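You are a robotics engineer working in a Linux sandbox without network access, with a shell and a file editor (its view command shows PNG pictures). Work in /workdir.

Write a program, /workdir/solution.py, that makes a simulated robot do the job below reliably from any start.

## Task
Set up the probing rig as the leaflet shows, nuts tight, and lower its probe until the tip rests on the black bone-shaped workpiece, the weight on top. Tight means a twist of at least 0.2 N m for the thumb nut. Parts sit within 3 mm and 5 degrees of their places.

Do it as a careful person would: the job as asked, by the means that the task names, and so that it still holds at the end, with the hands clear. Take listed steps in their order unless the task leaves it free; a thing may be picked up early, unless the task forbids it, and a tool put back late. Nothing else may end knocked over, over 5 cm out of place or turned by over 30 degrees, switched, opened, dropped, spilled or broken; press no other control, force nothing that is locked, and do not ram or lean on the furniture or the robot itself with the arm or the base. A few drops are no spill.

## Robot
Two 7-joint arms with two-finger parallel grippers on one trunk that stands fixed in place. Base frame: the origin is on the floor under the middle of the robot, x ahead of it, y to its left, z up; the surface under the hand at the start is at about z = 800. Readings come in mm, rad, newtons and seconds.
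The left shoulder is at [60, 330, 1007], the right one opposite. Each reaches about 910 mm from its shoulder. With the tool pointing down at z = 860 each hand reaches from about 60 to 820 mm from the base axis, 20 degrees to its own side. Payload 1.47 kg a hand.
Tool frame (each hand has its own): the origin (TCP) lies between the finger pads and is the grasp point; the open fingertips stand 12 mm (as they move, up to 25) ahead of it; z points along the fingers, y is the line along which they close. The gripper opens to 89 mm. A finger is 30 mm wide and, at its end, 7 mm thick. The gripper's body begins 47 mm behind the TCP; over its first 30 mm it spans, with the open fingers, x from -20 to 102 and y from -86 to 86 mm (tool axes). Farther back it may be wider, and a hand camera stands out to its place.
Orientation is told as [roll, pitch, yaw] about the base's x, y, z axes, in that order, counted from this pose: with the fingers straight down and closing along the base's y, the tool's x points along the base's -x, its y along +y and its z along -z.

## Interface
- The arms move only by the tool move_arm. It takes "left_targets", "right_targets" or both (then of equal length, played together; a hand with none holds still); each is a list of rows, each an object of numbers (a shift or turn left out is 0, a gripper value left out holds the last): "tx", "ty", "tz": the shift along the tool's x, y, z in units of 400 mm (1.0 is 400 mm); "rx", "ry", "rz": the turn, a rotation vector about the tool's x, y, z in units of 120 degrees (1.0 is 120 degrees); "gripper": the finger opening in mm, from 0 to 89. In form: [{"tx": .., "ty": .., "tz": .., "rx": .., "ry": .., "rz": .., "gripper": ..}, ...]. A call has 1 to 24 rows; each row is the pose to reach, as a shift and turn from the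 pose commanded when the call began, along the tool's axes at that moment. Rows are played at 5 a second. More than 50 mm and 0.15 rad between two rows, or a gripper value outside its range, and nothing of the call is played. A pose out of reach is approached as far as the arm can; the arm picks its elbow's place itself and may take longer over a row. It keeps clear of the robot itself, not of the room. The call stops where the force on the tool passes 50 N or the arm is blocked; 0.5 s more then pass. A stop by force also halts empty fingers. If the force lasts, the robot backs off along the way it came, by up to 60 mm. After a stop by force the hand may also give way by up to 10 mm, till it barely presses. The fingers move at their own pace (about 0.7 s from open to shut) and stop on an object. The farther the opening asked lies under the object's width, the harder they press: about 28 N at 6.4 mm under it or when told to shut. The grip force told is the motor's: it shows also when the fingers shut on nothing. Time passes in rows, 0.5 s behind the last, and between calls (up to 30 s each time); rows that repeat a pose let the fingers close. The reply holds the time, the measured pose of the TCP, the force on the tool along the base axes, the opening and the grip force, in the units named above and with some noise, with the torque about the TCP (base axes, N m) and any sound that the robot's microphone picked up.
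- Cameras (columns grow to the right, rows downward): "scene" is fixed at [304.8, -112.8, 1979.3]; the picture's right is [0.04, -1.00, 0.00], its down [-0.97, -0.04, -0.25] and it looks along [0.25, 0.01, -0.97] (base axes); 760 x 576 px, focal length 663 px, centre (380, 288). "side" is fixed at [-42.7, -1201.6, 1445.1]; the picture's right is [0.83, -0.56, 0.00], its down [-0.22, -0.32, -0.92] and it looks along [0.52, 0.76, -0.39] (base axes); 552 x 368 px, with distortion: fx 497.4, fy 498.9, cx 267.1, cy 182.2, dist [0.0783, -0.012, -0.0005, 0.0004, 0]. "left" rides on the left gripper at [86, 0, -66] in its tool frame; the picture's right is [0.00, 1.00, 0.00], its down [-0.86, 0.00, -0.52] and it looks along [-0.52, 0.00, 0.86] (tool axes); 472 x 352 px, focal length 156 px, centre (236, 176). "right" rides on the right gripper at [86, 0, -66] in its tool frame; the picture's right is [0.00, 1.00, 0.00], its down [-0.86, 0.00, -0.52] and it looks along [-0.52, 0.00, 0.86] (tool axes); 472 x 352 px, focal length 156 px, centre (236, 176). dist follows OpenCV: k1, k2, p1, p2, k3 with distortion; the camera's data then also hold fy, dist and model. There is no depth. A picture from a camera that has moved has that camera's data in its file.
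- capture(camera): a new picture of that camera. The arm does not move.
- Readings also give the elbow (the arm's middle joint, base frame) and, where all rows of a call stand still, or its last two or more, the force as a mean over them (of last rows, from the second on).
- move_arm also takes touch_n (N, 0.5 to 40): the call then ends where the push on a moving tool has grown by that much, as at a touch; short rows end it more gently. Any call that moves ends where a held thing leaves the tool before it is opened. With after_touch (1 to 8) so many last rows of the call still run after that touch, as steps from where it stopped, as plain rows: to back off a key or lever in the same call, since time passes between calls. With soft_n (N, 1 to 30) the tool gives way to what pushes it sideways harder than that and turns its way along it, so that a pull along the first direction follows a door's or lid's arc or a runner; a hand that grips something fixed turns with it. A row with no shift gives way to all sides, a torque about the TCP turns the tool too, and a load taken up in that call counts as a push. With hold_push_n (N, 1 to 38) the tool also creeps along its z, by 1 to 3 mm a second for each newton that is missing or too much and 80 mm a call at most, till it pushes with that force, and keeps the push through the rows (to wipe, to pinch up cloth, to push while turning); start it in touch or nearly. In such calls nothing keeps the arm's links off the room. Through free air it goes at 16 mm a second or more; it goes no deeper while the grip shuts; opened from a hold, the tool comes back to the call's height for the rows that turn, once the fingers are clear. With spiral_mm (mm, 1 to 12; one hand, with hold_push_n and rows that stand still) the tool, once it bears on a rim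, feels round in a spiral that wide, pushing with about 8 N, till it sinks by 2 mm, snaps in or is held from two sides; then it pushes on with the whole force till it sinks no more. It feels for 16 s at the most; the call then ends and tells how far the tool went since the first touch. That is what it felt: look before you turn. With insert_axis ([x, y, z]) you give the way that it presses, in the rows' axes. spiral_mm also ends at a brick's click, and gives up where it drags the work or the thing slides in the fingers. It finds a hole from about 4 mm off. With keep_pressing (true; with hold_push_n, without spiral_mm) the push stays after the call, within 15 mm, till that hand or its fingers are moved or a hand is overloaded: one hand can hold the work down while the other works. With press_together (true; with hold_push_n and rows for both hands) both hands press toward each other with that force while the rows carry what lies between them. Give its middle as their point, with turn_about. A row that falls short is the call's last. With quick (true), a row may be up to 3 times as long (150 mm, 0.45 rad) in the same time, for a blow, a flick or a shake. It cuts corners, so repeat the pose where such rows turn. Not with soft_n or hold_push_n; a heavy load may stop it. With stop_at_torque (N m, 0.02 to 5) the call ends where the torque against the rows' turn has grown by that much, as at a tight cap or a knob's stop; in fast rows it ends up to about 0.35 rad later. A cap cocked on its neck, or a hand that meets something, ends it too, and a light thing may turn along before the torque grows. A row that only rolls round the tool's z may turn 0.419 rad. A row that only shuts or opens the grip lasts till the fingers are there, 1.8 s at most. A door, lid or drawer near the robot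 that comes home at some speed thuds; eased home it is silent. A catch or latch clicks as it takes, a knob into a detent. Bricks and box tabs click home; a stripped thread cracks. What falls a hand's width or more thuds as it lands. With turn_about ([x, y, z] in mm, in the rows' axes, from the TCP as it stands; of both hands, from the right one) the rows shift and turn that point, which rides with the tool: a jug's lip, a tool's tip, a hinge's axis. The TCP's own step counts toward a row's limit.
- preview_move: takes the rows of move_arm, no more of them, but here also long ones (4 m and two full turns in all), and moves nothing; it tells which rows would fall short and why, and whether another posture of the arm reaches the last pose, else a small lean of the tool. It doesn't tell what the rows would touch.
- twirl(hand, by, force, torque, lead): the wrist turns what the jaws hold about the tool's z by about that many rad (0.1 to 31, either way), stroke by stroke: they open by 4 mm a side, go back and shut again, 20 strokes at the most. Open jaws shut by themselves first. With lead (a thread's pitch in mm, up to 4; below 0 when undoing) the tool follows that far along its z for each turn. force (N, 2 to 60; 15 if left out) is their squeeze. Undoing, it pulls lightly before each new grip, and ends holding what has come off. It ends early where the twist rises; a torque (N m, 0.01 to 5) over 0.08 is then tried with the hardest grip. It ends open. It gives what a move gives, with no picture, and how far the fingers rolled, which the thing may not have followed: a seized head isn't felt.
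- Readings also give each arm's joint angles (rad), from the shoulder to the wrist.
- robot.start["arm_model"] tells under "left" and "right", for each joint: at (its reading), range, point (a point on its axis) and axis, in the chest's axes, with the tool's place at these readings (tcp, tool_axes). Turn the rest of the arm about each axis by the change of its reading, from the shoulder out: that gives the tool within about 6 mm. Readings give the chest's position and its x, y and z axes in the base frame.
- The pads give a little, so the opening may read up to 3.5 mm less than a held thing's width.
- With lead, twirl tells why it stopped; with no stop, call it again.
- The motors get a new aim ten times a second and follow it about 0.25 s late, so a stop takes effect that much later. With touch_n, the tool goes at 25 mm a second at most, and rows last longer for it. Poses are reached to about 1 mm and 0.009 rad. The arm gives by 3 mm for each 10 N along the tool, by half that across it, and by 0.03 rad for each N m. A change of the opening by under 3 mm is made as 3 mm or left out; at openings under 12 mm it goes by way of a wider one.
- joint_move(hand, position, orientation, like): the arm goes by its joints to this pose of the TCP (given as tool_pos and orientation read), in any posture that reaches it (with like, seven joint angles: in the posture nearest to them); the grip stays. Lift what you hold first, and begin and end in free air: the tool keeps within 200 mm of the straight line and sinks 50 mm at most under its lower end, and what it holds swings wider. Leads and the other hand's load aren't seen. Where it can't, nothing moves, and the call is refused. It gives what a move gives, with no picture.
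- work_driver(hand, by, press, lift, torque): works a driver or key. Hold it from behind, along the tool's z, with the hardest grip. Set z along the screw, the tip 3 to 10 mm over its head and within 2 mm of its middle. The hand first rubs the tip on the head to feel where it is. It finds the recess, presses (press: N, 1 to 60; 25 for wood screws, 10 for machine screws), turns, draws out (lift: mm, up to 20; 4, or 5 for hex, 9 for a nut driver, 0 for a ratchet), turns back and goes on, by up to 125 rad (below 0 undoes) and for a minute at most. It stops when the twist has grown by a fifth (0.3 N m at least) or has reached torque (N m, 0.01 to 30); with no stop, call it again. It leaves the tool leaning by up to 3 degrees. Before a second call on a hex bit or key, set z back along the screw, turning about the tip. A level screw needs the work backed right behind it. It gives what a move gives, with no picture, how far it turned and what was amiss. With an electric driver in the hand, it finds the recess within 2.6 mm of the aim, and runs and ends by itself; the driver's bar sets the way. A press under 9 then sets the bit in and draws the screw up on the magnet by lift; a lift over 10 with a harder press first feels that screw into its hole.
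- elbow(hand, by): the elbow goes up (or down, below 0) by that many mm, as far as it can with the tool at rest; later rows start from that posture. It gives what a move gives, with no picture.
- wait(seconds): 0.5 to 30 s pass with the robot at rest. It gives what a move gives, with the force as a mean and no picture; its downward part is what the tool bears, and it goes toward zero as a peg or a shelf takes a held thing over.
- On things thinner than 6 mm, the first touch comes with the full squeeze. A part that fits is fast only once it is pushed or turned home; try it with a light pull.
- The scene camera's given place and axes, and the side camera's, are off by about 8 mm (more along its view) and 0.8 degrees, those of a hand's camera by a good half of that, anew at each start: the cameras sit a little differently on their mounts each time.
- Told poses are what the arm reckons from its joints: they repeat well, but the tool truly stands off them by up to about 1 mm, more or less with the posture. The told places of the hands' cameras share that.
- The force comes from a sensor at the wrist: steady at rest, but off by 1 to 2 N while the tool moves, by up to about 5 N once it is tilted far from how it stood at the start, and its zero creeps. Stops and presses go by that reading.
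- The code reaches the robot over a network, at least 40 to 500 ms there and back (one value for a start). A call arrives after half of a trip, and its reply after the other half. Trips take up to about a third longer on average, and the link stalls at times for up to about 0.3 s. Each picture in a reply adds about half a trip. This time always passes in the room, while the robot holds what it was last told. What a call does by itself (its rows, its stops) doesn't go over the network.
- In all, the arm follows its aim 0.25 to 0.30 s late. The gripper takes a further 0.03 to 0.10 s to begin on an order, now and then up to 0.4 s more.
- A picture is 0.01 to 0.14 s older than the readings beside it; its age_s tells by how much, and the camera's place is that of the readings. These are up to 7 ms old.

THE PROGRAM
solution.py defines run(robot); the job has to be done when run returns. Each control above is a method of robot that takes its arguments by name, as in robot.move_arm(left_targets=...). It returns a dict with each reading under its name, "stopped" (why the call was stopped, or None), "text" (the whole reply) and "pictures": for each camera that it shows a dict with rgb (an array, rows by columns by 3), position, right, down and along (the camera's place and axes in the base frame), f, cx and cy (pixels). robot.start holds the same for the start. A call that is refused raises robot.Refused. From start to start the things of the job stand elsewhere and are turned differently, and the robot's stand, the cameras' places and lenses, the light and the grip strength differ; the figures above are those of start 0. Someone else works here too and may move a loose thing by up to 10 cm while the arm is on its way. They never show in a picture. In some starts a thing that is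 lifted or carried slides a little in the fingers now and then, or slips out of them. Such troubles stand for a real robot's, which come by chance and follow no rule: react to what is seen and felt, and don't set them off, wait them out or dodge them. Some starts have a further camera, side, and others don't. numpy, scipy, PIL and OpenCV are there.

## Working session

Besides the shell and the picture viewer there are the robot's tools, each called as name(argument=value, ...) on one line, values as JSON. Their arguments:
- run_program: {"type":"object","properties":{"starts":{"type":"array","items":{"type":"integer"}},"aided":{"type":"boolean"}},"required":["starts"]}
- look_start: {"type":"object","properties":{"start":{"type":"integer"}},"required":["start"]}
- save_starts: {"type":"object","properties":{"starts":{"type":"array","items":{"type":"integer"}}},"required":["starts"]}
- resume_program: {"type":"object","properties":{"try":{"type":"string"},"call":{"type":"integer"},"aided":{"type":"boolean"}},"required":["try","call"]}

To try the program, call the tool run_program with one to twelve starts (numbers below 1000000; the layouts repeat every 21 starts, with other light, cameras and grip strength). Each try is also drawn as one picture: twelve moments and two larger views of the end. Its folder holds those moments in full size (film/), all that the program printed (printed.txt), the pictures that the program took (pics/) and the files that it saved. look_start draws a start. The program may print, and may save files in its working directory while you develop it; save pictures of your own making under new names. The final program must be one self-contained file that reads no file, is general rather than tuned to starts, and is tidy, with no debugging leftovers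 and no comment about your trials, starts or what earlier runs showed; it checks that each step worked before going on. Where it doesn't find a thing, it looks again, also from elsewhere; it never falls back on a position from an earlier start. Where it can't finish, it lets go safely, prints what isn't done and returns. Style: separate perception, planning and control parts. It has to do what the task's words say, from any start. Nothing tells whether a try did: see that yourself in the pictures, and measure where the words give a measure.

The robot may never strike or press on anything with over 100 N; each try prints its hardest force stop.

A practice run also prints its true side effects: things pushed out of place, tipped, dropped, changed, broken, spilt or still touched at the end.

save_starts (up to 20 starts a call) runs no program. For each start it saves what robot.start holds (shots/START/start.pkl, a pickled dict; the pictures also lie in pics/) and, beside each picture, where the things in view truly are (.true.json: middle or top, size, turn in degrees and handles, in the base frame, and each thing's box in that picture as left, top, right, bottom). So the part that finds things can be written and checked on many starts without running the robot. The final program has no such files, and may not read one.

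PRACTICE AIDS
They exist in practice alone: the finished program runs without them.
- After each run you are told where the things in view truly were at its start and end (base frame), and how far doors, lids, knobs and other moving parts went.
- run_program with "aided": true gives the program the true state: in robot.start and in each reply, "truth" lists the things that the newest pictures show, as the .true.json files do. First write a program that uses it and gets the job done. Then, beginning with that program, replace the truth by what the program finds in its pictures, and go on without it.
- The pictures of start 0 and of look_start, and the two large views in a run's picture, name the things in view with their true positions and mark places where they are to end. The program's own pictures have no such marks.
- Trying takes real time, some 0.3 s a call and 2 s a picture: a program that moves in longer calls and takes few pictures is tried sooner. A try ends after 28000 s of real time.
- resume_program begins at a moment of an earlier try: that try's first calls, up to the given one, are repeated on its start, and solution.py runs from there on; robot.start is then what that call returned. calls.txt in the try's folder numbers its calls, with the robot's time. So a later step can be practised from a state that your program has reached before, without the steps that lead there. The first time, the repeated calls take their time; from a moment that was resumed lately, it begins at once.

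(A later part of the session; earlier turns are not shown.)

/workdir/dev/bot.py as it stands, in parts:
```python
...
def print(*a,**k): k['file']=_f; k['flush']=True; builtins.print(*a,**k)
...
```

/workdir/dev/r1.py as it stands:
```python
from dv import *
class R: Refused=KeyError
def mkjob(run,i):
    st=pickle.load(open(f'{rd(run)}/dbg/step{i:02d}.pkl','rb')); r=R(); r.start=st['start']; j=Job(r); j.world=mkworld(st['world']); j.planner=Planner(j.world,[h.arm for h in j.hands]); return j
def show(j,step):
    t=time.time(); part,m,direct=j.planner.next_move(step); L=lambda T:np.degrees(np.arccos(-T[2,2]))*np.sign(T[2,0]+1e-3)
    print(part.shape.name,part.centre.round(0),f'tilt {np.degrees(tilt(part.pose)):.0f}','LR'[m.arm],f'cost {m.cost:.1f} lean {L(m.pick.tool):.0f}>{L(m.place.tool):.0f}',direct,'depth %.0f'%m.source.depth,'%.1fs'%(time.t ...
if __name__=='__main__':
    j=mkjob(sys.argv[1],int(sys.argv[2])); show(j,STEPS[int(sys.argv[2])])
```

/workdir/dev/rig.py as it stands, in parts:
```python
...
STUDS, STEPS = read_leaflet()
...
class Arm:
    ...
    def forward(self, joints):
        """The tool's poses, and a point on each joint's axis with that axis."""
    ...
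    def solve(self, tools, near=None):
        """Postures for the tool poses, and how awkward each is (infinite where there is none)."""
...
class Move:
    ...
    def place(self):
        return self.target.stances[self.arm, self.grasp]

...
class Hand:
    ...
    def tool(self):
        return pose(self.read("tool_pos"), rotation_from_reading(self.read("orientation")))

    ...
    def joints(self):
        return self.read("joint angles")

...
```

```bash
cd /workdir && grep -n "REFUSED" runs/019_start4/log.txt | head -8; grep -n "STEP 9" runs/019_start4/log.txt; awk '/STEP 9/{f=1} f' runs/019_start4/log.txt | cut -c1-220 | head -50
```

```text
479:[479 826s c92] REFUSED joint_move it found no way there; nothing moved
481:[481 828s c92] REFUSED joint_move it found no way there; nothing moved
483:[483 830s c92] REFUSED joint_move it found no way there; nothing moved
485:[485 832s c92] REFUSED joint_move it found no way there; nothing moved
528:[531 906s c97] REFUSED joint_move it found no way there; nothing moved
530:[533 908s c97] REFUSED joint_move it found no way there; nothing moved
532:[535 910s c97] REFUSED joint_move it found no way there; nothing moved
574:[580 982s c100] REFUSED joint_move it found no way there; nothing moved
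462:[463 801s c90] === STEP 9 column
[463 801s c90] === STEP 9 column
[463 801s c91] PLAN column [ 541. -369.  813.] tilt 94 sup 0.40 R cost 1.8 grasp 0.23 lean 4>90 direct [389. 187. 818.] 0
[464 803s c91] l joint  at [572.   74.4 978.1] err [-0.   0.6 -0.3] [ 0. -2. -0.] F [ 0.1 -0.2 -0.5] w33.9   
[465 805s c91] l joint  at [ 299.5  480.3 1079.8] err [-0.5  0.3 -0.2] [ 2. -0. -0.] F [-0.1 -0.1 -0.3] w33.9   
[466 807s c91] r move_ 2 at [ 300.2 -480.1 1079.9] err [ 0.2 -0.1 -0.1] [-2. -2.  2.] F [ 0.1 -0.2  0.9] w33.6   
[467 809s c91] r joint  at [ 433.1 -466.8 1007.2] err [0.7 0.  0.2] [-1.  4. -1.] F [ 0.2 -0.4  0.8] w33.6   
[468 811s c91] r joint  at [ 539.4 -390.8  892.9] err [-0.   0.1  0.3] [ 0. -2. -3.] F [ 0.3 -0.3  0.6] w33.6   
[469 812s c91] r wait  at [ 539.3 -390.8  892.9] err [-0.1  0.1  0.3] [-0. -3. -1.] F [ 0.3 -0.3  0.5] w33.6   
[470 812s c91]   fit follow_part column sup 0.41 seen 180 moved [ 0.6 -0.6 -0. ] [  7.  -1. -41.] TRUTH [ 0.9 -0.9  2.2] tilt 93.1/90
[471 815s c92] r move_ 8 touch_n=8.0 at [ 538.6 -391.7  856.4] err [-0.5 -0.2 -0.9] [-0. -5.  0.] F [ 0.3 -0.1  0.8] w33.6   
[472 817s c92] r wait  at [ 538.9 -391.7  856.9] err [-0.2 -0.2 -0.4] [-0. -5.  0.] F [ 0.3 -0.3  0.7] w33.6   
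[473 817s c92]   fit follow_part column sup 0.45 seen 398 moved [-0.3 -0.3 -0.1] [14. -2.  2.] TRUTH [ 0.6 -1.2  1.9] tilt 92.3/90
[474 818s c92] r move_ 1 touch_n=8.0 at [ 538.8 -391.9  856.8] err [-0.   0.2  0.4] [-3. -4. -2.] F [ 0.2 -0.5  0.5] w33.6   
[475 822s c92] r move_ 14 touch_n=4.0 at [ 539.4 -391.9  829.3] err [0.6 0.2 0. ] [-3. -3. -2.] F [ 0.2 -0.5  0.5] w33.6   
[476 823s c92] r move_ 2 at [ 539.3 -391.8  829.7] err [0.5 0.3 0.4] [ 2. -2. -3.] F [ 0.8 -0.9  1.1] w22.1   
[477 825s c92] r move_ 4 touch_n=12.0 at [ 538.7 -391.9  849.7] err [-0.1  0.2  0.4] [-0. -2. -3.] F [ 0.  -0.6 -0.2] w22.1   
[478 826s c92] r joint  at [ 538.7 -391.4  900.6] err [-0.4 -0.   0.5] [ 1.  1. -2.] F [ 0.4 -0.5 -0.1] w22.1   
[479 826s c92] REFUSED joint_move it found no way there; nothing moved
[480 828s c92] r joint  at [ 539.6 -142.2  927.4] err [ 0.2  0.6 -0.1] [-2.  2. -1.] F [ 0.5 -0.8  0.2] w22.1   
[481 828s c92] REFUSED joint_move it found no way there; nothing moved
[482 830s c92] r joint  at [501.3  17.5 987. ] err [ 0.2 -0.7 -0.2] [ 3.  3. -2.] F [ 0.6 -1.1  0.1] w22.1   
[483 830s c92] REFUSED joint_move it found no way there; nothing moved
[484 832s c92] r joint  at [ 452.4  105.4 1026.9] err [ 1.  -1.   0.7] [ 3.  2. -2.] F [ 0.7 -1.5 -0.1] w22.1   
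[485 832s c92] REFUSED joint_move it found no way there; nothing moved
[486 835s c92] r move_ 12 touch_n=12.0 at [451.3 106.9 967.4] err [-0.1  0.5 -0.1] [ 3.  2. -1.] F [ 0.7 -1.3  0. ] w22.1   
[487 839s c93] r joint  at [ 522.9 -194.4  905.8] err [ 0.1 -0.6 -0.2] [-1. -3. -1.] F [ 0.3 -0.6  0.3] w22.1   
[488 841s c93] r joint  at [ 501.7 -393.7  922.1] err [ 0.  -0.1  0.1] [-0. -2. -6.] F [ 0.3 -0.6 -0.1] w22.1   
[489 842s c93] r joint  at [ 501.7 -393.3  872.2] err [0.  0.3 0.2] [-4.  1. -0.] F [ 0.5 -0.1  0.1] w22.1   
[490 844s c93] r wait  at [ 501.8 -393.9  872. ] err [ 0.1 -0.3  0. ] [-2.  2.  0.] F [ 0.2 -0.4  0.1] w22.1   
[492 846s c93] r move_ 5 touch_n=8.0 at [ 501.8 -393.5  846.6] err [ 0.1  0.1 -0.4] [-2.  2.  0.] F [ 0.7 -0.5  0.3] w22.1   
[493 847s c93] r wait  at [ 502.  -393.5  846.8] err [ 0.3  0.1 -0.2] [-2.  2.  0.] F [ 0.6 -0.7  0.4] w22.1   
[494 847s c93]   load TRUTH [1.5 0.5 1.9] tilt 90.1/92
[495 849s c93] r move_ 2 touch_n=8.0 at [ 501.6 -393.7  839.1] err [ 0.2 -0.1  0.1] [-2.  4.  0.] F [ 0.1 -0.3 -0.1] w22.1   
[496 851s c93] r move_ 11 touch_n=2.5 at [ 501.6 -393.7  830. ] err [ 0.2 -0.1  7. ] [-2.  4.  0.] F [ 0.  -0.3  0.7] w22.1  STOP  touch 
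[497 853s c93] r move_ 2 at [ 501.8 -393.7  830. ] err [0.2 0.  0. ] [0. 0. 0.] F [ 0.3 -0.4  0.6] w33.9   
[498 855s c93] r move_ 6 touch_n=8.0 at [ 501.5 -393.5  856.2] err [-0.1  0.2  0.4] [ 0. -2.  0.] F [ 0.5 -0.8  0.5] w33.9   
[499 856s c93] r move_ 4 touch_n=12.0 at [ 501.8 -394.1  876.2] err [ 0.2 -0.4  0.4] [ 0. -2.  0.] F [ 0.6 -0.7  0.4] w33.9   
[500 858s c93] r joint  at [ 299.9 -480.4 1080. ] err [-0.1 -0.4  0. ] [-2.  0. -2.] F [ 0.7 -0.5  0.5] w33.9   
[501 861s c93] l joint  at [478.8 123.8 943.2] err [-0.1 -0.5  0.3] [ 2.  1. -2.] F [0.  0.4 0.1] w33.9   
[502 863s c93] l wait  at [478.5 124.3 943.2] err [-0.4 -0.   0.3] [1. 2. 1.] F [ 0.1  0.2 -0.2] w33.9   
[504 865s c93] l joint  at [441.2 149.8 938.3] err [ 0.2 -0.2  0.3] [-1. -0.  3.] F [ 0.7  0.  -0.2] w33.9   
[505 866s c93] l wait  at [441.2 149.6 938. ] err [ 0.2 -0.4  0. ] [0. 0. 1.] F [ 0.2  0.1 -0.2] w33.9   
[507 869s c94] l joint  at [442.5 110.8 973.6] err [-0.2 -0.2 -0.2] [-1. -3.  1.] F [ 0.1  0.  -0.2] w33.9   
[508 870s c94] l wait  at [442.6 110.9 973.8] err [-0.1 -0.1 -0. ] [-1. -3.  1.] F [ 0.2  0.  -0.3] w33.9   
[510 874s c94] l joint  at [391.2  87.8 928.4] err [-0.1 -0.   0. ] [ 1.  2. -2.] F [ 0.2 -0.4 -0.4] w33.9   
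[511 875s c94] l wait  at [391.3  87.8 928.4] err [-0. -0.  0.] [-0.  4. -4.] F [ 0.2 -0.4 -0.3] w33.9   
[513 877s c94] l joint  at [449.7  73.2 943.1] err [0.3 0.2 0.2] [-2.  2.  1.] F [-0.1  0.1  0.1] w33.9   
[514 878s c94] l wait  at [449.6  73.2 943.1] err [0.2 0.2 0.2] [-2.  2. -1.] F [-0.3  0.1  0. ] w33.9   
[515 878s c94]   fit _fit_base base p sup 0.92 seen 3174 moved [ 1.2  0.5 -0. ] [-0.  0. -1.] TRUTH [-0.1  1.3] yaw -8.40/-9.0
[515 878s c96] REVIEW [452. 105. 833.] 150.0 5 views; new: lacking ['prob']
```

```bash
cd /workdir/dev && cat > t1.py <<'E'
from r1 import *
j=mkjob('019_start4',9); p,m,d=show(j,STEPS[9])
a=j.planner.arms[m.arm]
print(m.place.tool.round(2)); print(m.place.joints)
T,P,A=a.forward(m.place.joints[None]); print(P[0].round(0))
print(j.hands[0].rest[:3,3]); l=j.planner.arms[0]; q=l.solve(j.hands[0].rest[None])[0]; print(l.forward(q)[1][0].round(0))
E
python3 t1.py; grep -h "REFUSED" ../runs/0*/log.txt | cut -d' ' -f4- | sort | uniq -c | sort -rn | head; ls ../runs/019_start4 ../runs/019_start4/film | head -40; grep -n "preview" ../runs/*/calls.txt | head -3
```

```text
column [ 541. -369.  813.] tilt 94 R cost 1.8 lean 4>90 True depth 6 0.7s
[[ -0.    -0.24   0.97 373.12]
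 [  0.    -0.97  -0.24 190.72]
 [  1.     0.     0.   876.7 ]
 [  0.     0.     0.     1.  ]]
[ 1.47  0.88 -0.02  1.57 -1.46  1.64  2.46]
[[  60. -330. 1007.]
 [  60. -330. 1007.]
 [  83. -104. 1193.]
 [  87.  -71. 1152.]
 [ 122.  203.  936.]
 [ 122.  203.  936.]
 [ 228.  226.  877.]]
[ 300.  480. 1080.]
[[  60.  330. 1007.]
 [  60.  330. 1007.]
 [ -93.  234. 1238.]
 [ -58.  256. 1270.]
 [ 236.  440. 1327.]
 [ 236.  440. 1327.]
 [ 300.  480. 1230.]]
     36 REFUSED joint_move it found no way there; nothing moved
      7 REFUSED move_arm row 1 steps farther than a row can; nothing moved
../runs/019_start4:
calls.txt
dbg
film
film.png
log.txt
pics
printed.txt
solution.py

../runs/019_start4/film:
00_0s.png
01_45s.png
02_80s.png
03_149s.png
04_263s.png
05_365s.png
06_570s.png
07_746s.png
08_921s.png
09_1132s.png
10_1324s.png
11_1561s.png
../runs/003_start0/calls.txt:20:20 27.2 s preview_move
```

View /workdir/runs/019_start4/film.png

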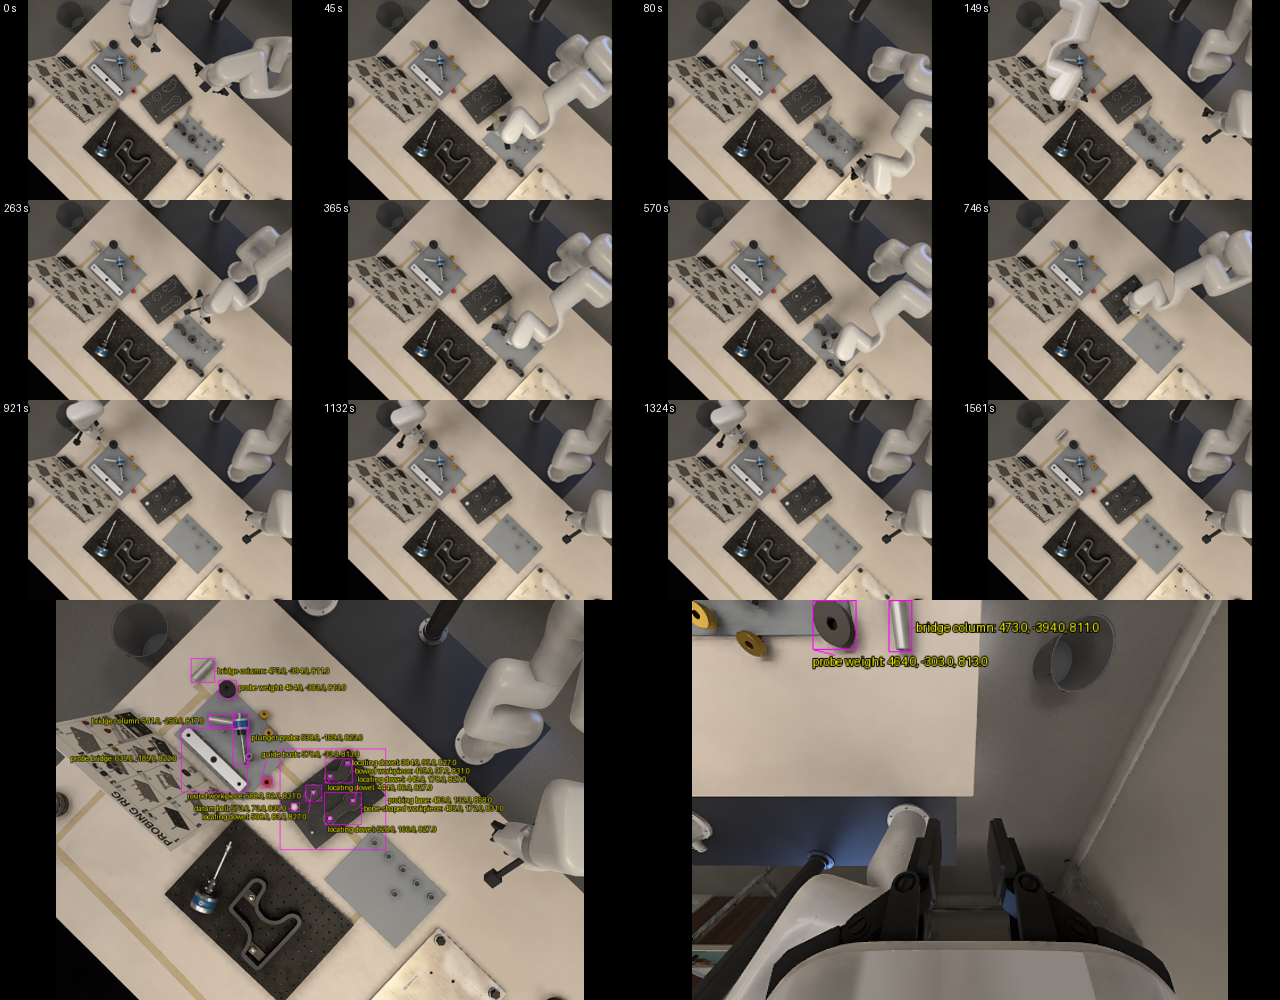

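```bash
cd /workdir && grep -c REFUSED runs/0*/log.txt | grep -v ':0'; grep -n -B2 -A2 "preview" runs/003_start0/printed.txt | head -30; grep -n "preview" -r dev/*.py | head
```

```text
runs/010_start1/log.txt:1
runs/010_start3/log.txt:1
runs/010_start5/log.txt:2
runs/019_start0/log.txt:4
runs/019_start2/log.txt:1
runs/019_start3/log.txt:2
runs/019_start4/log.txt:31
runs/019_start5/log.txt:1
```

```bash
cd /workdir && for f in runs/010_start1 runs/010_start5 runs/019_start0 runs/019_start2 runs/019_start3 runs/019_start5; do echo $f; grep -B1 -A2 "REFUSED joint" $f/log.txt | cut -c1-130; done; python3 lg.py 019 s
```

```text
runs/010_start1
[236 409s c56] r joint  at [416.6 300.3 899.8] err [ 0.4 -0.3 -0.8] [-2.  0.  0.] F [-0.1 -0.1 -0.4] w11.5  
[237 409s c56] REFUSED joint_move it found no way there; nothing moved
[237 409s c56] SETBACK joint_move was refused: it found no way there; nothing moved
[238 410s c56] r move_ 2 at [416.5 300.4 901.2] err [ 0.3 -0.2  0.6] [-1. -1. -1.] F [ 0.  -0.1 -0.1] w22.7  
runs/010_start5
[248 518s c56] r joint  at [476.3  27.2 996.8] err [-0.9 -0.  -0.4] [ 3. -0.  0.] F [ 0.6 -0.4  0.2] w12.0  
[249 518s c56] REFUSED joint_move it found no way there; nothing moved
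[249 518s c56] SETBACK joint_move was refused: it found no way there; nothing moved
[250 519s c56] r move_ 2 at [477.3  27.7 997.5] err [0.1 0.5 0.3] [ 4. -1. -1.] F [ 0.9 -0.7  0.7] w23.6  
--
[416 865s c65] l joint  at [ 382.8 -159.6  899.5] err [-0.3  0.6 -0.3] [ 1. -1.  1.] F [ 0.3  0.4 -0.6] w21.7  
[417 865s c65] REFUSED joint_move it found no way there; nothing moved
[417 865s c65] SETBACK joint_move was refused: it found no way there; nothing moved
[418 867s c65] l move_ 2 at [ 382.9 -159.9  899.7] err [-0.2  0.3 -0.1] [ 1. -1.  1.] F [-0.4  0.2  0.3] w32.9  
runs/019_start0
[855 1504s c93] r move_ 4 touch_n=12.0 at [ 662.3 -551.4  855.1] err [-0.4  0.3 -0.1] [ 2. -2.  3.] F [ 0.7  0.8 -2.5] w41.6   
[856 1504s c93] REFUSED joint_move it found no way there; nothing moved
[857 1507s c93] r joint  at [ 712.6 -387.4  992.7] err [0.1 0.3 0.4] [ 1.  5. -2.] F [ 0.2  0.3 -1.8] w41.6   
[858 1510s c93] r joint  at [ 540.1 -107.1 1131.2] err [ 1.1 -0.3 -0.1] [-3.  1. -3.] F [-0.7  0.3 -1.9] w41.6   
runs/019_start2
runs/019_start3
runs/019_start5
##### runs/019_start0
 0 dowel@117 [L0.5 -5>-5] spiral@184
 1 dowel@194 [L0.4] !213  the dowel slipped !214  the hand met something on its way
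 2 dowel@233 [L0.2]
 3 dowel@262 [L0.2]
 4 dowel@289 [L0.3]
 5 round @317 [L0.2]
 6 bowed @346 [L0.5]
 7 bone-s@372 [t5 L1.4 6>10]
 8 datum @399 [L0.6] spiral@420
 9 column@430 [R0.8] spiral@455
 10 colum@466 [R0.8]
 11 bridg@495 [R0.5]
 12 thumb@522 [R0.6] spiral@545 634: twist 0.26
 13 thumb@636 [R1.2] 746: twist 0.26 790: twist 0.28
 14 guide@791 [R0.6] spiral@813
 15 probe@823 [t89 R1.7 -4>85] !827  the probe is not where it was [t90 R1.6 -15>75] !874  the probe is not seen in its place 893: sweep !1038  the probe was not found 1057: sweep !1192  the arm was stopped on its way 1208: sweep !1353  the probe was not found !1365  the arm was stopped on its way 1383: sweep !1531  the probe was not found !1543  the arm was stopped on its way 1561: sweep !1696  the arm was stopped on its way 1712: sweep !1847  the arm was stopped on its way
[1848 3203s c210] END
##### runs/019_start1
 0 dowel@115 [L0.3]
 1 dowel@229 [L0.4]
 2 dowel@259 [L0.3]
 3 dowel@288 [L0.2]
 4 dowel@316 [t90 R3.9 -21>70] !321  the dowel is not where it was [t96 R2.6 -19>65] TypeError: can't multiply sequence by non-int of type 'numpy.bool'
[349 555s c74] END
##### runs/019_start2
 0 dowel@117 [L0.3]
 1 dowel@182 [L0.5 -5>-5]
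 2 dowel@211 [L0.2]
 3 dowel@241 [L0.2]
 4 dowel@269 [L0.5 10>10]
 5 round @297 [L0.8 5>5]
 6 bowed @324 [t11 L1.2 -9>5]
 7 bone-s@354 [L2.1 5>5]
 8 datum @384 [L2.0 20>20]
 9 column@415 [R0.8]
 10 colum@446 [R1.2 15>15]
 11 bridg@476 [R1.5] spiral@499
 12 thumb@509 [R0.6] 618: twist 0.27
 13 thumb@619 !619  there is no way to take the thumb nut !645  there is no way to take the thumb nut !662  there is no way to take the thumb nut !680  there is no way to take the thumb nut !698  there is no way to take the thumb nut !716  there is no way to take the thumb nut !734  there is no way to take the thumb nut !752  there is no way to take the thumb nut !770  there is no way to take the thumb nut !788  there is no way to take the thumb nut
[789 1386s c129] END
##### runs/019_start3
 0 dowel@114 [L0.3] 164: slid [ -1.6   0.9 -10.3] 78 spiral@167
 1 dowel@177 [L0.4]
 2 dowel@206 [L0.3]
 3 dowel@237 [L0.2]
 4 dowel@265 [L0.2] 283: slid [  0.9  -0.4 -18.5] 2 spiral@286
 5 round @296 [L0.2]
 6 bowed @326 [L0.9] !342  the bowed workpiece slipped [L0.8]
 7 bone-s@387 [t9 L1.7 10>5]
 8 datum @416 [L0.8]
 9 column@446 [R0.9]
 10 colum@477 [R1.2 15>15]
 11 bridg@506 [R0.5]
 12 thumb@535 [R1.0] 644: twist 0.26 688: twist 0.28
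 13 thumb@689 [R3.8 0>3] !694  the thumb nut is not where it was [R3.8 0>3] !727  the hand met something on its way [R3.7 0>3] !750  the hand met something on its way [R3.7 0>3] !784  the hand met something on its way [t8 L1.1 8>0] !818  the guide bush is not where it was [L1.6] TypeError: can't multiply sequence by non-int of type 'numpy.bool'
[856 1506s c99] END
##### runs/019_start4
 0 dowel@112 [L0.3]
 1 dowel@171 [L0.4]
 2 dowel@199 [L0.2]
 3 dowel@228 [L0.3]
 4 dowel@259 [t90 L6.6 45>-45] !273  the dowel slipped [t90 R5.4 -20>70]
 5 round @320 [L0.3] !325  the round workpiece is not where it was [L0.2]
 6 bowed @379 [L0.3]
 7 bone-s@408 [L1.0 10>10]
 8 datum @436 [L0.6]
 9 column@463 [t94 R1.8 4>90] [t90 R1.7 0>90] [t90 R1.7 0>90] 592: slid [-3.2  0.1  0.1] 51 [t90 R1.9 0>90] [t90 R1.9 0>90] [t90 R1.9 0>90] [t90 R1.9 0>90] [t90 R1.7 0>90] [t90 R1.7 0>90] [t90 R1.7 0>90]
[941 1561s c128] END
##### runs/019_start5
 0 dowel@114 [L0.3]
 1 dowel@199 [L0.5]
 2 dowel@231 [L0.2]
 3 dowel@260 [L0.2]
 4 dowel@288 [t51 L1.9 15>60] 309: slid [  1.8   6.4 -15.2] 41
 5 round @318 [L0.3]
 6 bowed @348 [L0.4]
 7 bone-s@379 [L1.1 10>10]
 8 datum @408 408: sweep [t93 L4.2 -23>70] !582  the datum ball is not seen in its place
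 9 column@601 [R1.3 15>15]
 10 colum@633 [t90 L2.4 -15>75] spiral@656
 11 bridg@666 [R3.7]
 12 thumb@699 [L0.5] !782  the nut is not on its seat !857  the nut is not on its seat !932  the nut is not on its seat !1007  the nut is not on its seat !1081  the hand met something on its way !1082  the hand met something on its way !1083  the hand met something on its way !1084  the hand met something on its way !1085  the hand met something on its way !1086  the hand met something on its way
[1086 1883s c180] END
```

```bash
cd /workdir && python3 lg.py 019_start5 699 785
```

```text
##### runs/019_start5
699 fit _fit_base base p sup 0.86 seen 1133 moved [-0.5 -0.1 -0] [0 -0 -1] TRUTH [-0.1 -0] yaw -90.31/-90.0
699 fit fit_mounted bridge sup 0.88 seen 1047 moved [-0.1 0.1 -0.1] [-1 -0 0] TRUTH [-0.2 0.9 -0.1] tilt 0.0/0
699 === STEP 12 thumb nut
699 PLAN thumb nut [536 -134 814] tilt 0 sup 0.65 L cost 0.5 grasp 0.46 lean 0>0 direct [576 173 902] 0
701 l m 2 at [300.5 480 1079.9] err [0.5 0 -0.1] [-0 -4 -4] F [-0.3 0.2 0.7] w38.8 
705 fit follow_part thumb sup 0.63 seen 147 moved [-0.2 -0.4 -0.1] [-0 -0 -0] 
706 l m 8 t8.0 at [535.5 -134.5 852.2] err [0.1 0.2 0.2] [4 1 2] F [-0.4 0.3 0.5] w38.8 
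708 fit follow_part thumb sup 0.70 seen 323 moved [-0.1 0.1 -0.1] [-0 -0 -0] 
709 l m 1 t8.0 at [535.5 -134.6 852.6] err [0.2 -0 0.6] [3 0 2] F [-0.4 0.3 0.4] w38.8 
710 l m 9 t4.0 at [535.7 -134.8 833.5] err [0.4 -0.2 -0.5] [4 1 2] F [-0.5 0.4 0.8] w38.8 
711 l m 2 at [535.8 -134.9 833.9] err [0.5 -0.3 -0.1] [3 0 2] F [-0.4 0.3 1] w26.8 
712 l m 4 t12.0 at [535.2 -134.5 854] err [-0.1 0.1 -0] [4 1 2] F [-0.1 0.6 -0.2] w26.8 
718 l m 5 t8.0 at [576.5 172.6 963.8] err [0.1 -0.2 -0.2] [0 0 3] F [-0.5 0.5 0] w26.8 
720 load 
720 fit _fit_base base p sup 0.58 seen 1261 moved [-0.2 -0.6 -0] [0 0 10] TRUTH [-0 -0.6] yaw -89.73/-90.0
721 l m 2 t8.0 at [576 171.8 955.3] err [0.1 -0.7 -0.2] [-0 0 2] F [0.2 0.4 -0.1] w26.8 
722 l m 11 t4.0 at [577 172.7 937.6] err [1.1 0.2 4.1] [1 -2 2] F [-0.1 0.5 0.4] w26.8 STOP touch 
723 l m 9 stop_at_torque=0.12 at [576.6 172.7 937.1] err [-0.4 0 0] [-3 2 -0] F [1.4 1.6 0.5] w26.8 Tz0.02 j-2.5 
724 l m 2 at [576.4 172.3 937] err [-0.6 -0.4 -0.1] [-3 -0 -0] F [-0.2 0.4 0.7] w38.0 
725 l m 4 t8.0 at [576.2 172.4 956.5] err [-0.8 -0.3 0.6] [-5 -1 -0] F [-0.1 0.3 0.7] w38.0 
728 l m 7 t12.0 at [576.2 172.4 991.2] err [-0.8 -0.3 0.3] [-5 -1 -0] F [-0.1 0.4 0.1] w38.0 
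730 fit _fit_base base p sup 0.73 seen 991 moved [0.6 0.4 -0] [0 -0 -7] TRUTH [0.4 -0.2] yaw -90.11/-90.0
730 fit fit_mounted thumb sup 0.69 seen 266 moved [-0.1 -0.2 -0.5] [-16 14 -0] 
731 l m 2 at [575.9 172.4 990.7] err [-1.1 -0.3 -0.2] [-3 -0 -0] F [0 0.3 0.1] w38.0 
735 fit _fit_base base p sup 0.57 seen 656 moved [0.1 -0.3 -0] [0 0 3] TRUTH [0.6 -0.5] yaw -89.96/-90.0
736 l m 5 t8.0 at [576.5 172.4 955.5] err [0 -0.1 0.5] [-2 1 -4] F [-0.4 0.1 0.5] w38.0 
737 l m 5 t8.0 at [576.2 172.3 930] err [-0.3 -0.2 -0] [-2 1 -4] F [-0.4 0.2 0.7] w38.0 
738 l m 7 at [576.4 172.5 930.5] err [-0.1 0 -0.5] [-1 1 4] F [-0.6 0.3 0.8] w38.0 
739 l m 2 at [577 172.5 930.9] err [0.5 0 -0.1] [-1 1 0] F [-0.1 0.7 0.8] w26.8 
740 l m 18 stop_at_torque=0.12 at [576.9 172.5 929.7] err [0.4 0 -0.3] [1 -2 -1] F [1.3 2.2 0.6] w26.8 Tz0.02 j-2.5 
741 l m 2 at [576.3 171.8 930] err [-0.2 -0.7 -0] [-1 -3 3] F [-0.3 0.2 0.7] w37.6 
742 l m 1 at [576.5 171.8 931] err [0 -0.7 -0] [1 -2 -4] F [-0.3 0.2 0.4] w37.6 
743 l m 2 at [576.4 172.2 930.9] err [-0.1 -0.3 -0.1] [1 -2 0] F [-0.7 1.1 0.7] w26.8 
744 l m 18 stop_at_torque=0.12 at [576.1 173.2 931.5] err [-0.4 0.7 1.5] [5 -3 -2535] F [-1.1 2.1 1.6] w26.8 Tz-0.04 j-3.1 
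745 l m 2 at [576.7 172.2 930.6] err [0.6 -1 -0.9] [0 0 0] F [-0.3 0.4 0.7] w37.6 
746 l m 2 at [576.7 172.2 930.6] err [0.2 -0.3 -0.4] [-1 1 461] F [-0.4 0.4 0.7] w37.6 
747 l m 2 at [577 172.4 930.7] err [0.3 0.2 0.1] [1 -3 2] F [1.6 1.4 1] w26.8 
748 l m 18 stop_at_torque=0.12 at [577 172.4 930.7] err [0.3 0.2 1.1] [6 -2 -1081] F [1.8 1.7 1] w26.8 Tz0.02 j-3.1 
749 l m 2 at [576.1 172.8 930.6] err [-0.9 0.4 -0.1] [-1 2 -0] F [-0.2 0.2 0.5] w37.6 
750 l m 2 at [576.1 172.7 930.7] err [-0.4 0.2 -0.3] [-3 -0 460] F [-0.2 0.2 0.5] w37.6 
751 l m 2 at [576.4 173 930.8] err [0.3 0.3 0.1] [2 1 1] F [1.1 2.2 0.5] w26.8 
752 l m 18 stop_at_torque=0.12 at [576.4 173 930.8] err [0.3 0.3 1.1] [8 3 -1082] F [1.1 2.2 0.5] w26.8 Tz0.00 j-3.1 
753 l m 2 at [575.8 172.1 930.6] err [-0.6 -0.9 -0.2] [0 0 0] F [0.2 0.4 0.4] w37.6 
754 l m 2 at [575.8 172.1 930.6] err [-0.7 -0.4 -0.4] [-3 -1 456] F [0.2 0.4 0.4] w37.6 
755 l m 2 at [576.8 172.7 930.8] err [1 0.6 0.2] [-2 -3 2] F [2.5 1.1 0.5] w26.8 
756 l m 18 stop_at_torque=0.12 at [576.8 172.7 930.8] err [1 0.6 1.2] [6 -1 -1081] F [2.6 1.1 0.4] w26.8 Tz0.02 j-3.1 
757 l m 2 at [576.6 172.5 930.8] err [-0.2 -0.2 0] [-2 13 -0] F [-0.4 0.3 0.5] w37.6 
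758 l m 2 at [576.6 172.5 930.7] err [0.1 0 -0.3] [-2 13 460] F [-0.3 0.2 0.5] w37.6 
759 l m 2 at [576.9 172.7 930.8] err [0.3 0.2 0.1] [1 -1 -0] F [1.1 1.1 1] w26.8 
760 l m 18 stop_at_torque=0.12 at [576.9 172.7 930.8] err [0.3 0.2 1.1] [-5 -2 -1083] F [1.4 1.3 1.1] w26.8 Tz0.02 j-3.1 
761 l m 2 at [576.6 172.2 930.8] err [-0.3 -0.5 0] [0 0 0] F [-0.8 0.7 0.6] w37.6 
762 l m 2 at [576.6 172.2 930.8] err [0.1 -0.3 -0.2] [2 0 458] F [-0.7 0.6 0.7] w37.6 
763 l m 2 at [577 172.5 930.9] err [0.4 0.3 0.1] [1 -2 2] F [1.6 1.1 1] w26.8 
764 l m 18 stop_at_torque=0.12 at [577 172.5 930.9] err [0.4 0.3 1.1] [-3 -2 -1081] F [1.7 1.3 1] w26.8 Tz0.02 j-3.1 
765 l m 2 at [576.8 172.3 930.9] err [-0.2 -0.2 0] [-0 0 -9] F [-0.4 0.2 0.6] w37.6 
766 l m 2 at [576.9 172.4 930.9] err [0.4 -0.1 -0.1] [1 -0 456] F [-0.4 0.2 0.7] w37.6 
767 l m 2 at [577.1 172.5 930.9] err [0.2 0.1 0] [0 0 0] F [0.5 0.6 0.7] w26.8 
768 l m 18 stop_at_torque=0.12 at [577.1 172.5 930.9] err [0.2 0.1 1] [-3 1 -1083] F [0.6 0.7 0.8] w26.8 Tz0.02 j-3.1 
769 l m 2 at [577.1 172.5 930.9] err [0 0 0] [0 0 0] F [-0.4 0.2 0.5] w37.6 
770 l m 2 at [577.1 172.5 930.9] err [0.6 0 -0.1] [1 -0 465] F [-0.4 0.2 0.5] w37.6 
771 l m 2 at [576.6 173.1 931.1] err [-0.5 0.6 0.2] [1 -2 2] F [1.4 2.2 1] w26.8 
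772 l m 18 stop_at_torque=0.12 at [576.6 173.1 931.1] err [-0.5 0.6 1.2] [-1 -0 -1081] F [1.4 2.2 1] w26.8 Tz0.00 j-3.1 
773 l m 2 at [576 172.3 931.1] err [-0.6 -0.8 0] [0 0 0] F [-0.4 0.6 0.7] w37.6 
774 l m 2 at [576 172.3 931.1] err [-0.5 -0.2 0.1] [1 -1 461] F [-0.4 0.6 0.7] w37.6 
775 l m 2 at [576.8 172.6 931.3] err [0.8 0.3 0.2] [-0 -1 1] F [2.2 1.5 0.6] w26.8 
776 l m 18 stop_at_torque=0.12 at [576.8 172.6 931.3] err [0.8 0.3 1.2] [-1 0 -1082] F [2.4 1.6 0.6] w26.8 Tz0.01 j-3.1 
777 l m 2 at [576.4 172.3 931.3] err [-0.4 -0.3 0] [0 0 0] F [-0.2 0.3 0.4] w37.6 
778 l m 6 t8.0 at [576 172.3 961.2] err [-0.8 -0.3 -0.1] [-1 0 0] F [-0.3 0.1 0.4] w37.6 
779 l m 2 at [575.9 172.1 961.1] err [-0.9 -0.5 -0.2] [0 0 0] F [-0.4 0.1 0.3] w0.0 
780 l m 8 at [575.9 172.1 961.1] err [-0.6 -0.4 8.8] [-1 -4 3061] F [-0.3 0.1 0.3] w0.0 
782 l m 7 t4.0 at [575.6 172.1 947.8] err [-0.3 0 0.7] [-1 0 0] F [-0.2 0.1 3.2] w0.0 
782 SETBACK the nut is not on its seat
783 l m 11 t12.0 at [527.7 186.8 959] err [-0.4 0.1 -0.1] [-1 -1 -0] F [-0.2 0.3 0.5] w0.0 
```

```bash
cd /workdir && python3 lg.py 019_start3 689 856 | grep -v "^[0-9]* fit _fit_base" | cut -c1-200
```

```text
##### runs/019_start3
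689 r m 4 t12.0 at [441.2 33.4 961.6] err [-0.4 0 -0.3] [-0 2 0] F [0.9 0.2 1.2] w0.0 
689 === STEP 13 thumb nut
689 PLAN thumb nut [611 -275 814] tilt 0 sup 0.65 R cost 3.8 grasp 0.55 lean 0>3 direct [643 65 902] 0
690 r m 2 at [441.2 33.3 961.4] err [-0.4 -0.1 -0.5] [-0 2 0] F [1 0.2 1] w38.9 
694 fit follow_part thumb sup 0.08 seen 153 moved [-0.9 -0.5 0] [0 -0 -1] 
694 SETBACK the thumb nut is not where it was
695 r m 8 t12.0 at [610.4 -274.9 923.3] err [-0.4 0.2 0.3] [-0 -2 -2] F [0.6 0.7 1] w38.9 
711 fit follow_part guide sup 0.08 seen 745 moved [-0.9 0.2 0] [0 -0 0] TRUTH [26.1 -61.7 -0.5] tilt 0.0/0
711 REVIEW [611 -275 821] 150.0 5 views; new: prob [528 -161 923] t0 0.46 TRUTH [-2.3 1 0.5] tilt 0.0/3; guid [598 -312 819] t0 0.72 TRUTH [-0 -0.1 -0.5] tilt 0.0/0; thum [554 -224 814] t0 0.69 ; lack
722 REVIEW [528 -161 923] 35.0 3 views; new: lacking ['prob']
722 PLAN thumb nut [554 -224 814] tilt 0 sup 0.69 R cost 3.8 grasp 0.55 lean 0>3 direct [643 65 902] 0
723 r m 2 at [530.8 -205.5 980.8] err [-0.3 -0.1 0.1] [-3 2 -1] F [0.9 0.7 0.9] w38.9 
726 fit follow_part thumb sup 0.72 seen 142 moved [0 0.1 -0.1] [0 -0 -0] 
727 r m 11 t8.0 at [556.7 -227.8 901] err [2.3 -4.1 49] [66 -46 39] F [1.2 -0.2 1.6] w38.9 STOP touch 
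727 SETBACK the hand met something on its way
728 r m 5 t12.0 at [555.9 -226.8 924.9] err [-0.8 1 -0.1] [-8 3 -4] F [1 0.3 0.9] w38.9 
744 fit follow_part guide sup 0.29 seen 829 moved [0.7 -0.2 -0.1] [0 -0 0] TRUTH [18.7 0.7 -0.6] tilt 0.0/0
744 fit follow_part thumb sup 0.33 seen 613 moved [0.9 -0 -0.1] [-0 0 1] 
744 REVIEW [557 -228 821] 150.0 5 views; new: thum [538 -222 814] t0 0.51 ; lacking ['prob']
744 PLAN thumb nut [538 -222 814] tilt 0 sup 0.51 R cost 3.7 grasp 0.55 lean 0>3 direct [642 65 902] 0
745 r m 2 at [576.3 -254 930.8] err [0.4 0.1 -0.1] [1 1 -0] F [1.1 0.3 1] w38.9 
749 fit follow_part thumb sup 0.73 seen 146 moved [0.4 -0.1 -0.1] [0 -0 -0] 
750 r m 9 t8.0 at [541.9 -229.6 895.8] err [3 -7.3 43.8] [47 -12 1] F [0.3 0.1 1.2] w38.9 STOP touch 
750 SETBACK the hand met something on its way
751 r m 5 t12.0 at [542.1 -229.3 919.9] err [0.2 0.3 0.1] [-7 -2 -0] F [0.8 0.4 1] w38.9 
767 fit follow_part guide sup 0.11 seen 848 moved [-0.1 1.3 -0.1] [-0 -0 0] TRUTH [27.6 1 -0.6] tilt 0.0/0
767 fit follow_part thumb sup 0.42 seen 616 moved [-2.1 1.2 -0] [-0 0 -3] 
767 REVIEW [542 -230 821] 150.0 5 views; new: prob [513 -155 923] t0 0.44 TRUTH [-1 1.5 0.5] tilt 0.0/3; guid [571 -312 819] t0 0.57 TRUTH [-0.3 0.1 -0.5] tilt 0.0/0; thum [533 -220 814] t0 0.53 ; lac
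779 REVIEW [513 -155 923] 35.0 3 views; new: lacking ['prob']
779 PLAN thumb nut [533 -220 814] tilt 0 sup 0.53 R cost 3.7 grasp 0.55 lean 0>3 direct [642 66 902] 0
780 r m 2 at [518.1 -198.7 980.6] err [0.7 0.2 -0.1] [-0 -0 2] F [1 0.9 1.4] w38.9 
783 fit follow_part thumb sup 0.72 seen 142 moved [-0.1 -0 -0.1] [0 -0 -0] 
784 r m 10 t8.0 at [536.2 -222.4 900.3] err [3.2 -2.5 48.3] [65 -40 27] F [0.9 -0.2 1.4] w38.9 STOP touch 
784 SETBACK the hand met something on its way
785 r m 5 t12.0 at [536.2 -222.6 923.8] err [0 -0.2 -0.5] [-11 2 -5] F [1 0.6 1.2] w38.9 
801 fit follow_part guide sup 0.30 seen 782 moved [-0.6 0.4 -0.1] [-0 -0 -0] TRUTH [20.1 -1.5 -0.6] tilt 0.0/0
801 fit follow_part thumb sup 0.32 seen 612 moved [1.3 -0.6 -0.1] [-0 0 -2] 
801 REVIEW [536 -222 821] 150.0 5 views; new: prob [503 -149 922] t0 0.44 TRUTH [-1.1 1.8 -0.6] tilt 0.0/3; thum [518 -216 815] t8 0.52 ; lacking []
813 REVIEW [503 -149 922] 35.0 3 views; new: lacking ['prob']
813 PLAN thumb nut [518 -216 815] tilt 8 sup 0.52 L cost 1.1 grasp 0.55 lean 8>0 direct [642 66 902] 0
815 l m 2 at [299.9 480 1080] err [-0.1 0 0] [2 2 -4] F [-0.3 -0.1 0.2] w38.9 
818 fit follow_part thumb sup 0.66 seen 136 moved [1.5 0.4 -0] [21 -20 9] 
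818 fit gone guide sup 0.10 seen 229 moved [-0.1 -1 0.6] [2 0 -0] TRUTH [20 -2.4 0.1] tilt 0.1/0
818 SETBACK the guide bush is not where it was
819 l m 8 t12.0 at [519.6 -213.8 929.5] err [-0.1 -0.5 0.3] [0 2 -0] F [-0.1 -0.3 0.1] w38.9 
836 fit follow_part weight sup 0.03 seen 868 moved [-0.5 0.4 0] [-0 -1 -0] TRUTH [72.4 -22.5 0.5] tilt 8.7/9
836 fit follow_part thumb sup 0.82 seen 541 moved [-0.6 -0.3 -0.1] [63 -48 18] 
836 REVIEW [570 -311 821] 150.0 5 views; new: weig [425 -387 811] t9 0.70 TRUTH [-0.5 -0.4 -0.3] tilt 9.2/9; guid [550 -310 819] t0 0.65 TRUTH [0.2 0.2 -0.5] tilt 0.0/0; lacking ['prob']
846 REVIEW [425 -387 811] 35.0 3 views; new: weig [425 -387 810] t8 0.75 TRUTH [0.1 0.4 -0.9] tilt 7.7/9; lacking ['prob']
846 PLAN thumb nut [519 -216 814] tilt 0 sup 0.52 L cost 1.6 grasp 0.46 lean 0>0 direct [642 66 902] 0
848 l m 2 at [300.2 480.1 1079.7] err [0.2 0.1 -0.3] [3 1 -6] F [-0.2 -0.2 0.2] w38.9 
851 fit follow_part thumb sup 0.71 seen 142 moved [0.3 0.8 -0] [-0 -0 0] 
852 l m 8 t8.0 at [519.8 -215.5 853.4] err [0.3 -0.3 1.4] [-1 1 -0] F [-0.3 -0.7 1.8] w38.9 
854 fit follow_part thumb sup 0.76 seen 309 moved [0.1 0.1 -0.1] [-0 -0 -0] 
855 l m 1 t8.0 at [519.2 -214.8 853.2] err [-0.4 0.3 1.2] [2 2 -0] F [-0.4 -1.3 2.7] w38.9 
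856 l m 9 t4.0 at [518.9 -214.5 853.1] err [-0.7 0.6 19.1] [6 1 -0] F [-0.1 -0.6 1.3] w38.9 STOP touch 
Traceback (most recent call last):
 File "solution.py", line 2362, in run
 try: _real_run(Rec())
 ~~~~~~~~~^^^^^^^
 File "solution.py", line 2239, in run
 job.do(step)
 ~~~~~~^^^^^^
 File "solution.py", line 2320, in do
 return _do(self,step)
 File "solution.py", line 2212, in do
 self.advance(step)
 ~~~~~~~~~~~~^^^^^^
 File "solution.py", line 2171, in advance
 self.pick(hand, part, self.move)
 ~~~~~~~~~^^^^^^^^^^^^^^^^^^^^^^^
 File "solution.py", line 2075, in pick
 world.decoys += [part] * (missed < 3.0)
 ~~~~~~~^~~~~~~~~~~~~~~~
TypeError: can't multiply sequence by non-int of type 'numpy.bool'
856 END
```

```bash
cd /workdir && python3 lg.py 019_start1 316 349 j | cut -c1-220; python3 lg.py 019_start0 203 216 j | cut -c1-220
```

```text
##### runs/019_start1
316 fit _fit_base base p sup 0.86 seen 3240 moved [0.1 -0 -0] [0 -0 -0] TRUTH [-1.4 -0.2] yaw -89.91/-90.0
316 fit fit_mounted dowel sup 0.53 seen 70 moved [-0 -0 0.2] [-0 5 0] TRUTH [-1.4 -0.3 0.2] tilt 0.3/0
316 === STEP 4 dowel
316 PLAN dowel [433 304 807] tilt 90 sup 0.60 R cost 3.9 grasp 1.46 lean -21>70 direct [514 33 806] 0
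317 l joint at [299.8 480 1080.5] err [-0.2 0 0.5] [2 -4 2] F [0.4 0.3 -0.5] w23.8 
318 r m 2 at [299.7 -480.7 1079.7] err [-0.3 -0.7 -0.3] [-2 2 -2] F [-0.2 0.2 0.1] w23.8 
319 r joint at [417 301.6 883.4] err [-0.9 -0 -1] [0 1 1] F [0 -0.4 -0.3] w23.8 
321 fit follow_part dowel sup 0.29 seen 87 moved [-0.7 0 -0] [0 0 -10] TRUTH [-1.5 2.6 1.3] tilt 90.0/90
321 SETBACK the dowel is not where it was
322 r m 10 t12.0 at [417.8 301.9 932.6] err [-0.1 0.3 0.2] [1 1 -1] F [-0.2 0.2 -0.5] w23.8 
323 r joint at [299.3 -480 1080.1] err [-0.7 0 0.1] [2 -2 -3] F [-0.2 0 0] w23.8 
324 l joint at [448.9 331.7 924.9] err [0.1 -0.5 -0] [2 1 -5] F [0 0.7 -1] w23.8 
327 l joint at [391.3 353.8 940.3] err [0.1 0.4 -0] [-4 -3 1] F [-0.5 0.2 -0.8] w23.8 
330 l joint at [422.7 304.3 956.2] err [0.7 -0.1 0.4] [-2 0 4] F [0.2 0.8 -0.4] w23.8 
333 l joint at [384.9 260 940.4] err [0.3 -0.2 0.1] [4 1 -0] F [0.8 0.6 -0.1] w23.8 
336 l joint at [445.4 273.3 924.8] err [0.8 0.2 -0.1] [-2 2 2] F [0.7 0.9 -0.7] w23.8 
338 fit _fit_base base p sup 0.70 seen 3369 moved [0.4 -0.5 -0] [0 0 -3] TRUTH [-1 -0.7] yaw -90.05/-90.0
338 REVIEW [433 304 815] 150.0 5 views; new: dowe [431 299 808] t96 0.53 TRUTH [-2.5 -1.8 2] tilt 95.7/90; lacking []
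338 PLAN dowel [431 299 808] tilt 96 sup 0.53 R cost 2.6 grasp 0.62 lean -19>65 direct [514 32 806] 0
339 l joint at [398.4 404.3 1009.6] err [-0.3 0.2 -0] [-3 1 5] F [0.4 0.6 -0.1] w23.8 
340 l joint at [300.2 480.1 1080.3] err [0.2 0.1 0.3] [3 -2 -4] F [0.4 0.5 -0.6] w23.8 
341 r m 2 at [300.1 -480 1080.2] err [0.1 0 0.2] [-0 1 1] F [-0.3 -0.3 0] w23.8 
342 r joint at [414.3 300.3 886.7] err [0.5 -0.6 1.2] [2 2 0] F [-0.3 0.2 0.1] w23.8 
344 fit follow_part dowel sup 0.49 seen 79 moved [-1.1 1.1 -0.1] [-0 -10 61] TRUTH [-3.6 -0.7 2] tilt 95.1/90
345 r m 8 t8.0 at [411 300.9 846.9] err [0.4 -0 0.3] [-2 2 2] F [-0.3 -0.2 0.1] w23.8 
347 fit follow_part dowel sup 0.61 seen 166 moved [0.5 0 0.1] [0 2 25] TRUTH [-3.1 -0.6 0.1] tilt 90.1/90
348 r m 1 t8.0 at [411.4 300.4 846.4] err [0.3 -0.1 -0.2] [-2 1 -2] F [-0.3 0 0.2] w23.8 
349 r m 11 t4.0 at [411.3 301.5 828.7] err [0.2 1 2.8] [-2 1 -2] F [-0.2 0.2 0.6] w23.8 STOP touch 
Traceback (most recent call last):
 File "solution.py", line 2362, in run
 try: _real_run(Rec())
 ~~~~~~~~~^^^^^^^
 File "solution.py", line 2239, in run
 job.do(step)
 ~~~~~~^^^^^^
 File "solution.py", line 2320, in do
 return _do(self,step)
 File "solution.py", line 2212, in do
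 self.advance(step)
 ~~~~~~~~~~~~^^^^^^
 File "solution.py", line 2171, in advance
 self.pick(hand, part, self.move)
 ~~~~~~~~~^^^^^^^^^^^^^^^^^^^^^^^
 File "solution.py", line 2075, in pick
 world.decoys += [part] * (missed < 3.0)
 ~~~~~~~^~~~~~~~~~~~~~~~
TypeError: can't multiply sequence by non-int of type 'numpy.bool'
349 END

##### runs/019_start0
203 fit follow_part dowel sup 0.47 seen 183 moved [0.1 -0.2 -0] [0 0 0] TRUTH [0.2 0.7 -0] tilt 0.0/0
204 l m 1 t8.0 at [740.3 286 878.7] err [0.1 0.3 -0.2] [3 -4 0] F [-0.4 0 0] w23.6 
205 l m 13 t4.0 at [740.4 285.9 853.8] err [0.2 0.2 0.2] [3 -4 0] F [-0.8 0 0] w23.6 
206 l m 2 at [740.4 286 853.7] err [0.2 0.3 0.1] [3 -4 0] F [-0.5 0.2 0.3] w12.0 
207 l m 4 t12.0 at [739.7 286 873.7] err [-0.5 0.3 0.1] [3 -2 0] F [-0.5 0 -0.7] w12.0 
208 l joint at [739.3 285.4 922.6] err [-0.7 0.1 -1.9] [0 4 2] F [-0.9 0.2 -1] w12.0 
209 l joint at [513.7 -96.9 910.9] err [1.5 1 0.3] [-2 -4 3] F [-0.5 0 -0.4] w12.0 
213 SETBACK the dowel slipped
213 l m slip at [513.4 -96.9 885.7] w0.0
214 l m 8 t12.0 at [514 -97 889.7] err [0.6 -0.1 -32] [-1 -2 -0] F [-0.6 0.1 -0.1] w0.0 STOP the held thing left the tool 
214 SETBACK the hand met something on its way
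215 l m 8 t12.0 at [512.5 -98 925.6] err [-1.5 -1 -0.1] [1 2 0] F [-0.4 -0.1 -0.1] w0.0 
216 l joint at [299.5 480 1080.4] err [-0.5 0 0.4] [2 -5 4] F [-0.4 -0.1 -0.2] w0.0 
```

```bash
cd /workdir/dev && python3 dv.py 019_start3 f 540 693 698 704 && cd .. && grep -n "FOUND" runs/019_start3/log.txt | cut -c1-900; tail -20 runs/019_start3/printed.txt | cut -c1-300
```

```text
96:[114 196s c30] FOUND bone [642 465 818] t9 0.74; bowe [632 216 819] t0 0.70; roun [714 368 819] t0 0.66; datu [718 192 834] t0 0.59; dowe [645 379 827] t0 0.63; dowe [674 318 827] t0 0.58; dowe [707 318 827] t0 0.58; dowe [576 317 827] t0 0.57; dowe [564 366 827] t0 0.57; prob [ 609 -217  923] t0 0.51; brid [ 685 -285  822] t0 0.78; weig [ 498 -410  812] t13 0.68; guid [ 625 -374  819] t0 0.69; thum [ 679 -435  809] t0 0.67; thum [ 611 -275  814] t0 0.65; colu [ 714 -131  836] t0 0.67; colu [ 545 -219  842] t0 0.64; lacking []
Traceback (most recent call last):
  File "solution.py", line 2362, in run
    try: _real_run(Rec())
         ~~~~~~~~~^^^^^^^
  File "solution.py", line 2239, in run
    job.do(step)
    ~~~~~~^^^^^^
  File "solution.py", line 2320, in do
    return _do(self,step)
  File "solution.py", line 2212, in do
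    self.advance(step)
    ~~~~~~~~~~~~^^^^^^
  File "solution.py", line 2171, in advance
    self.pick(hand, part, self.move)
    ~~~~~~~~~^^^^^^^^^^^^^^^^^^^^^^^
  File "solution.py", line 2075, in pick
    world.decoys += [part] * (missed < 3.0)
                    ~~~~~~~^~~~~~~~~~~~~~~~
TypeError: can't multiply sequence by non-int of type 'numpy.bool'
```

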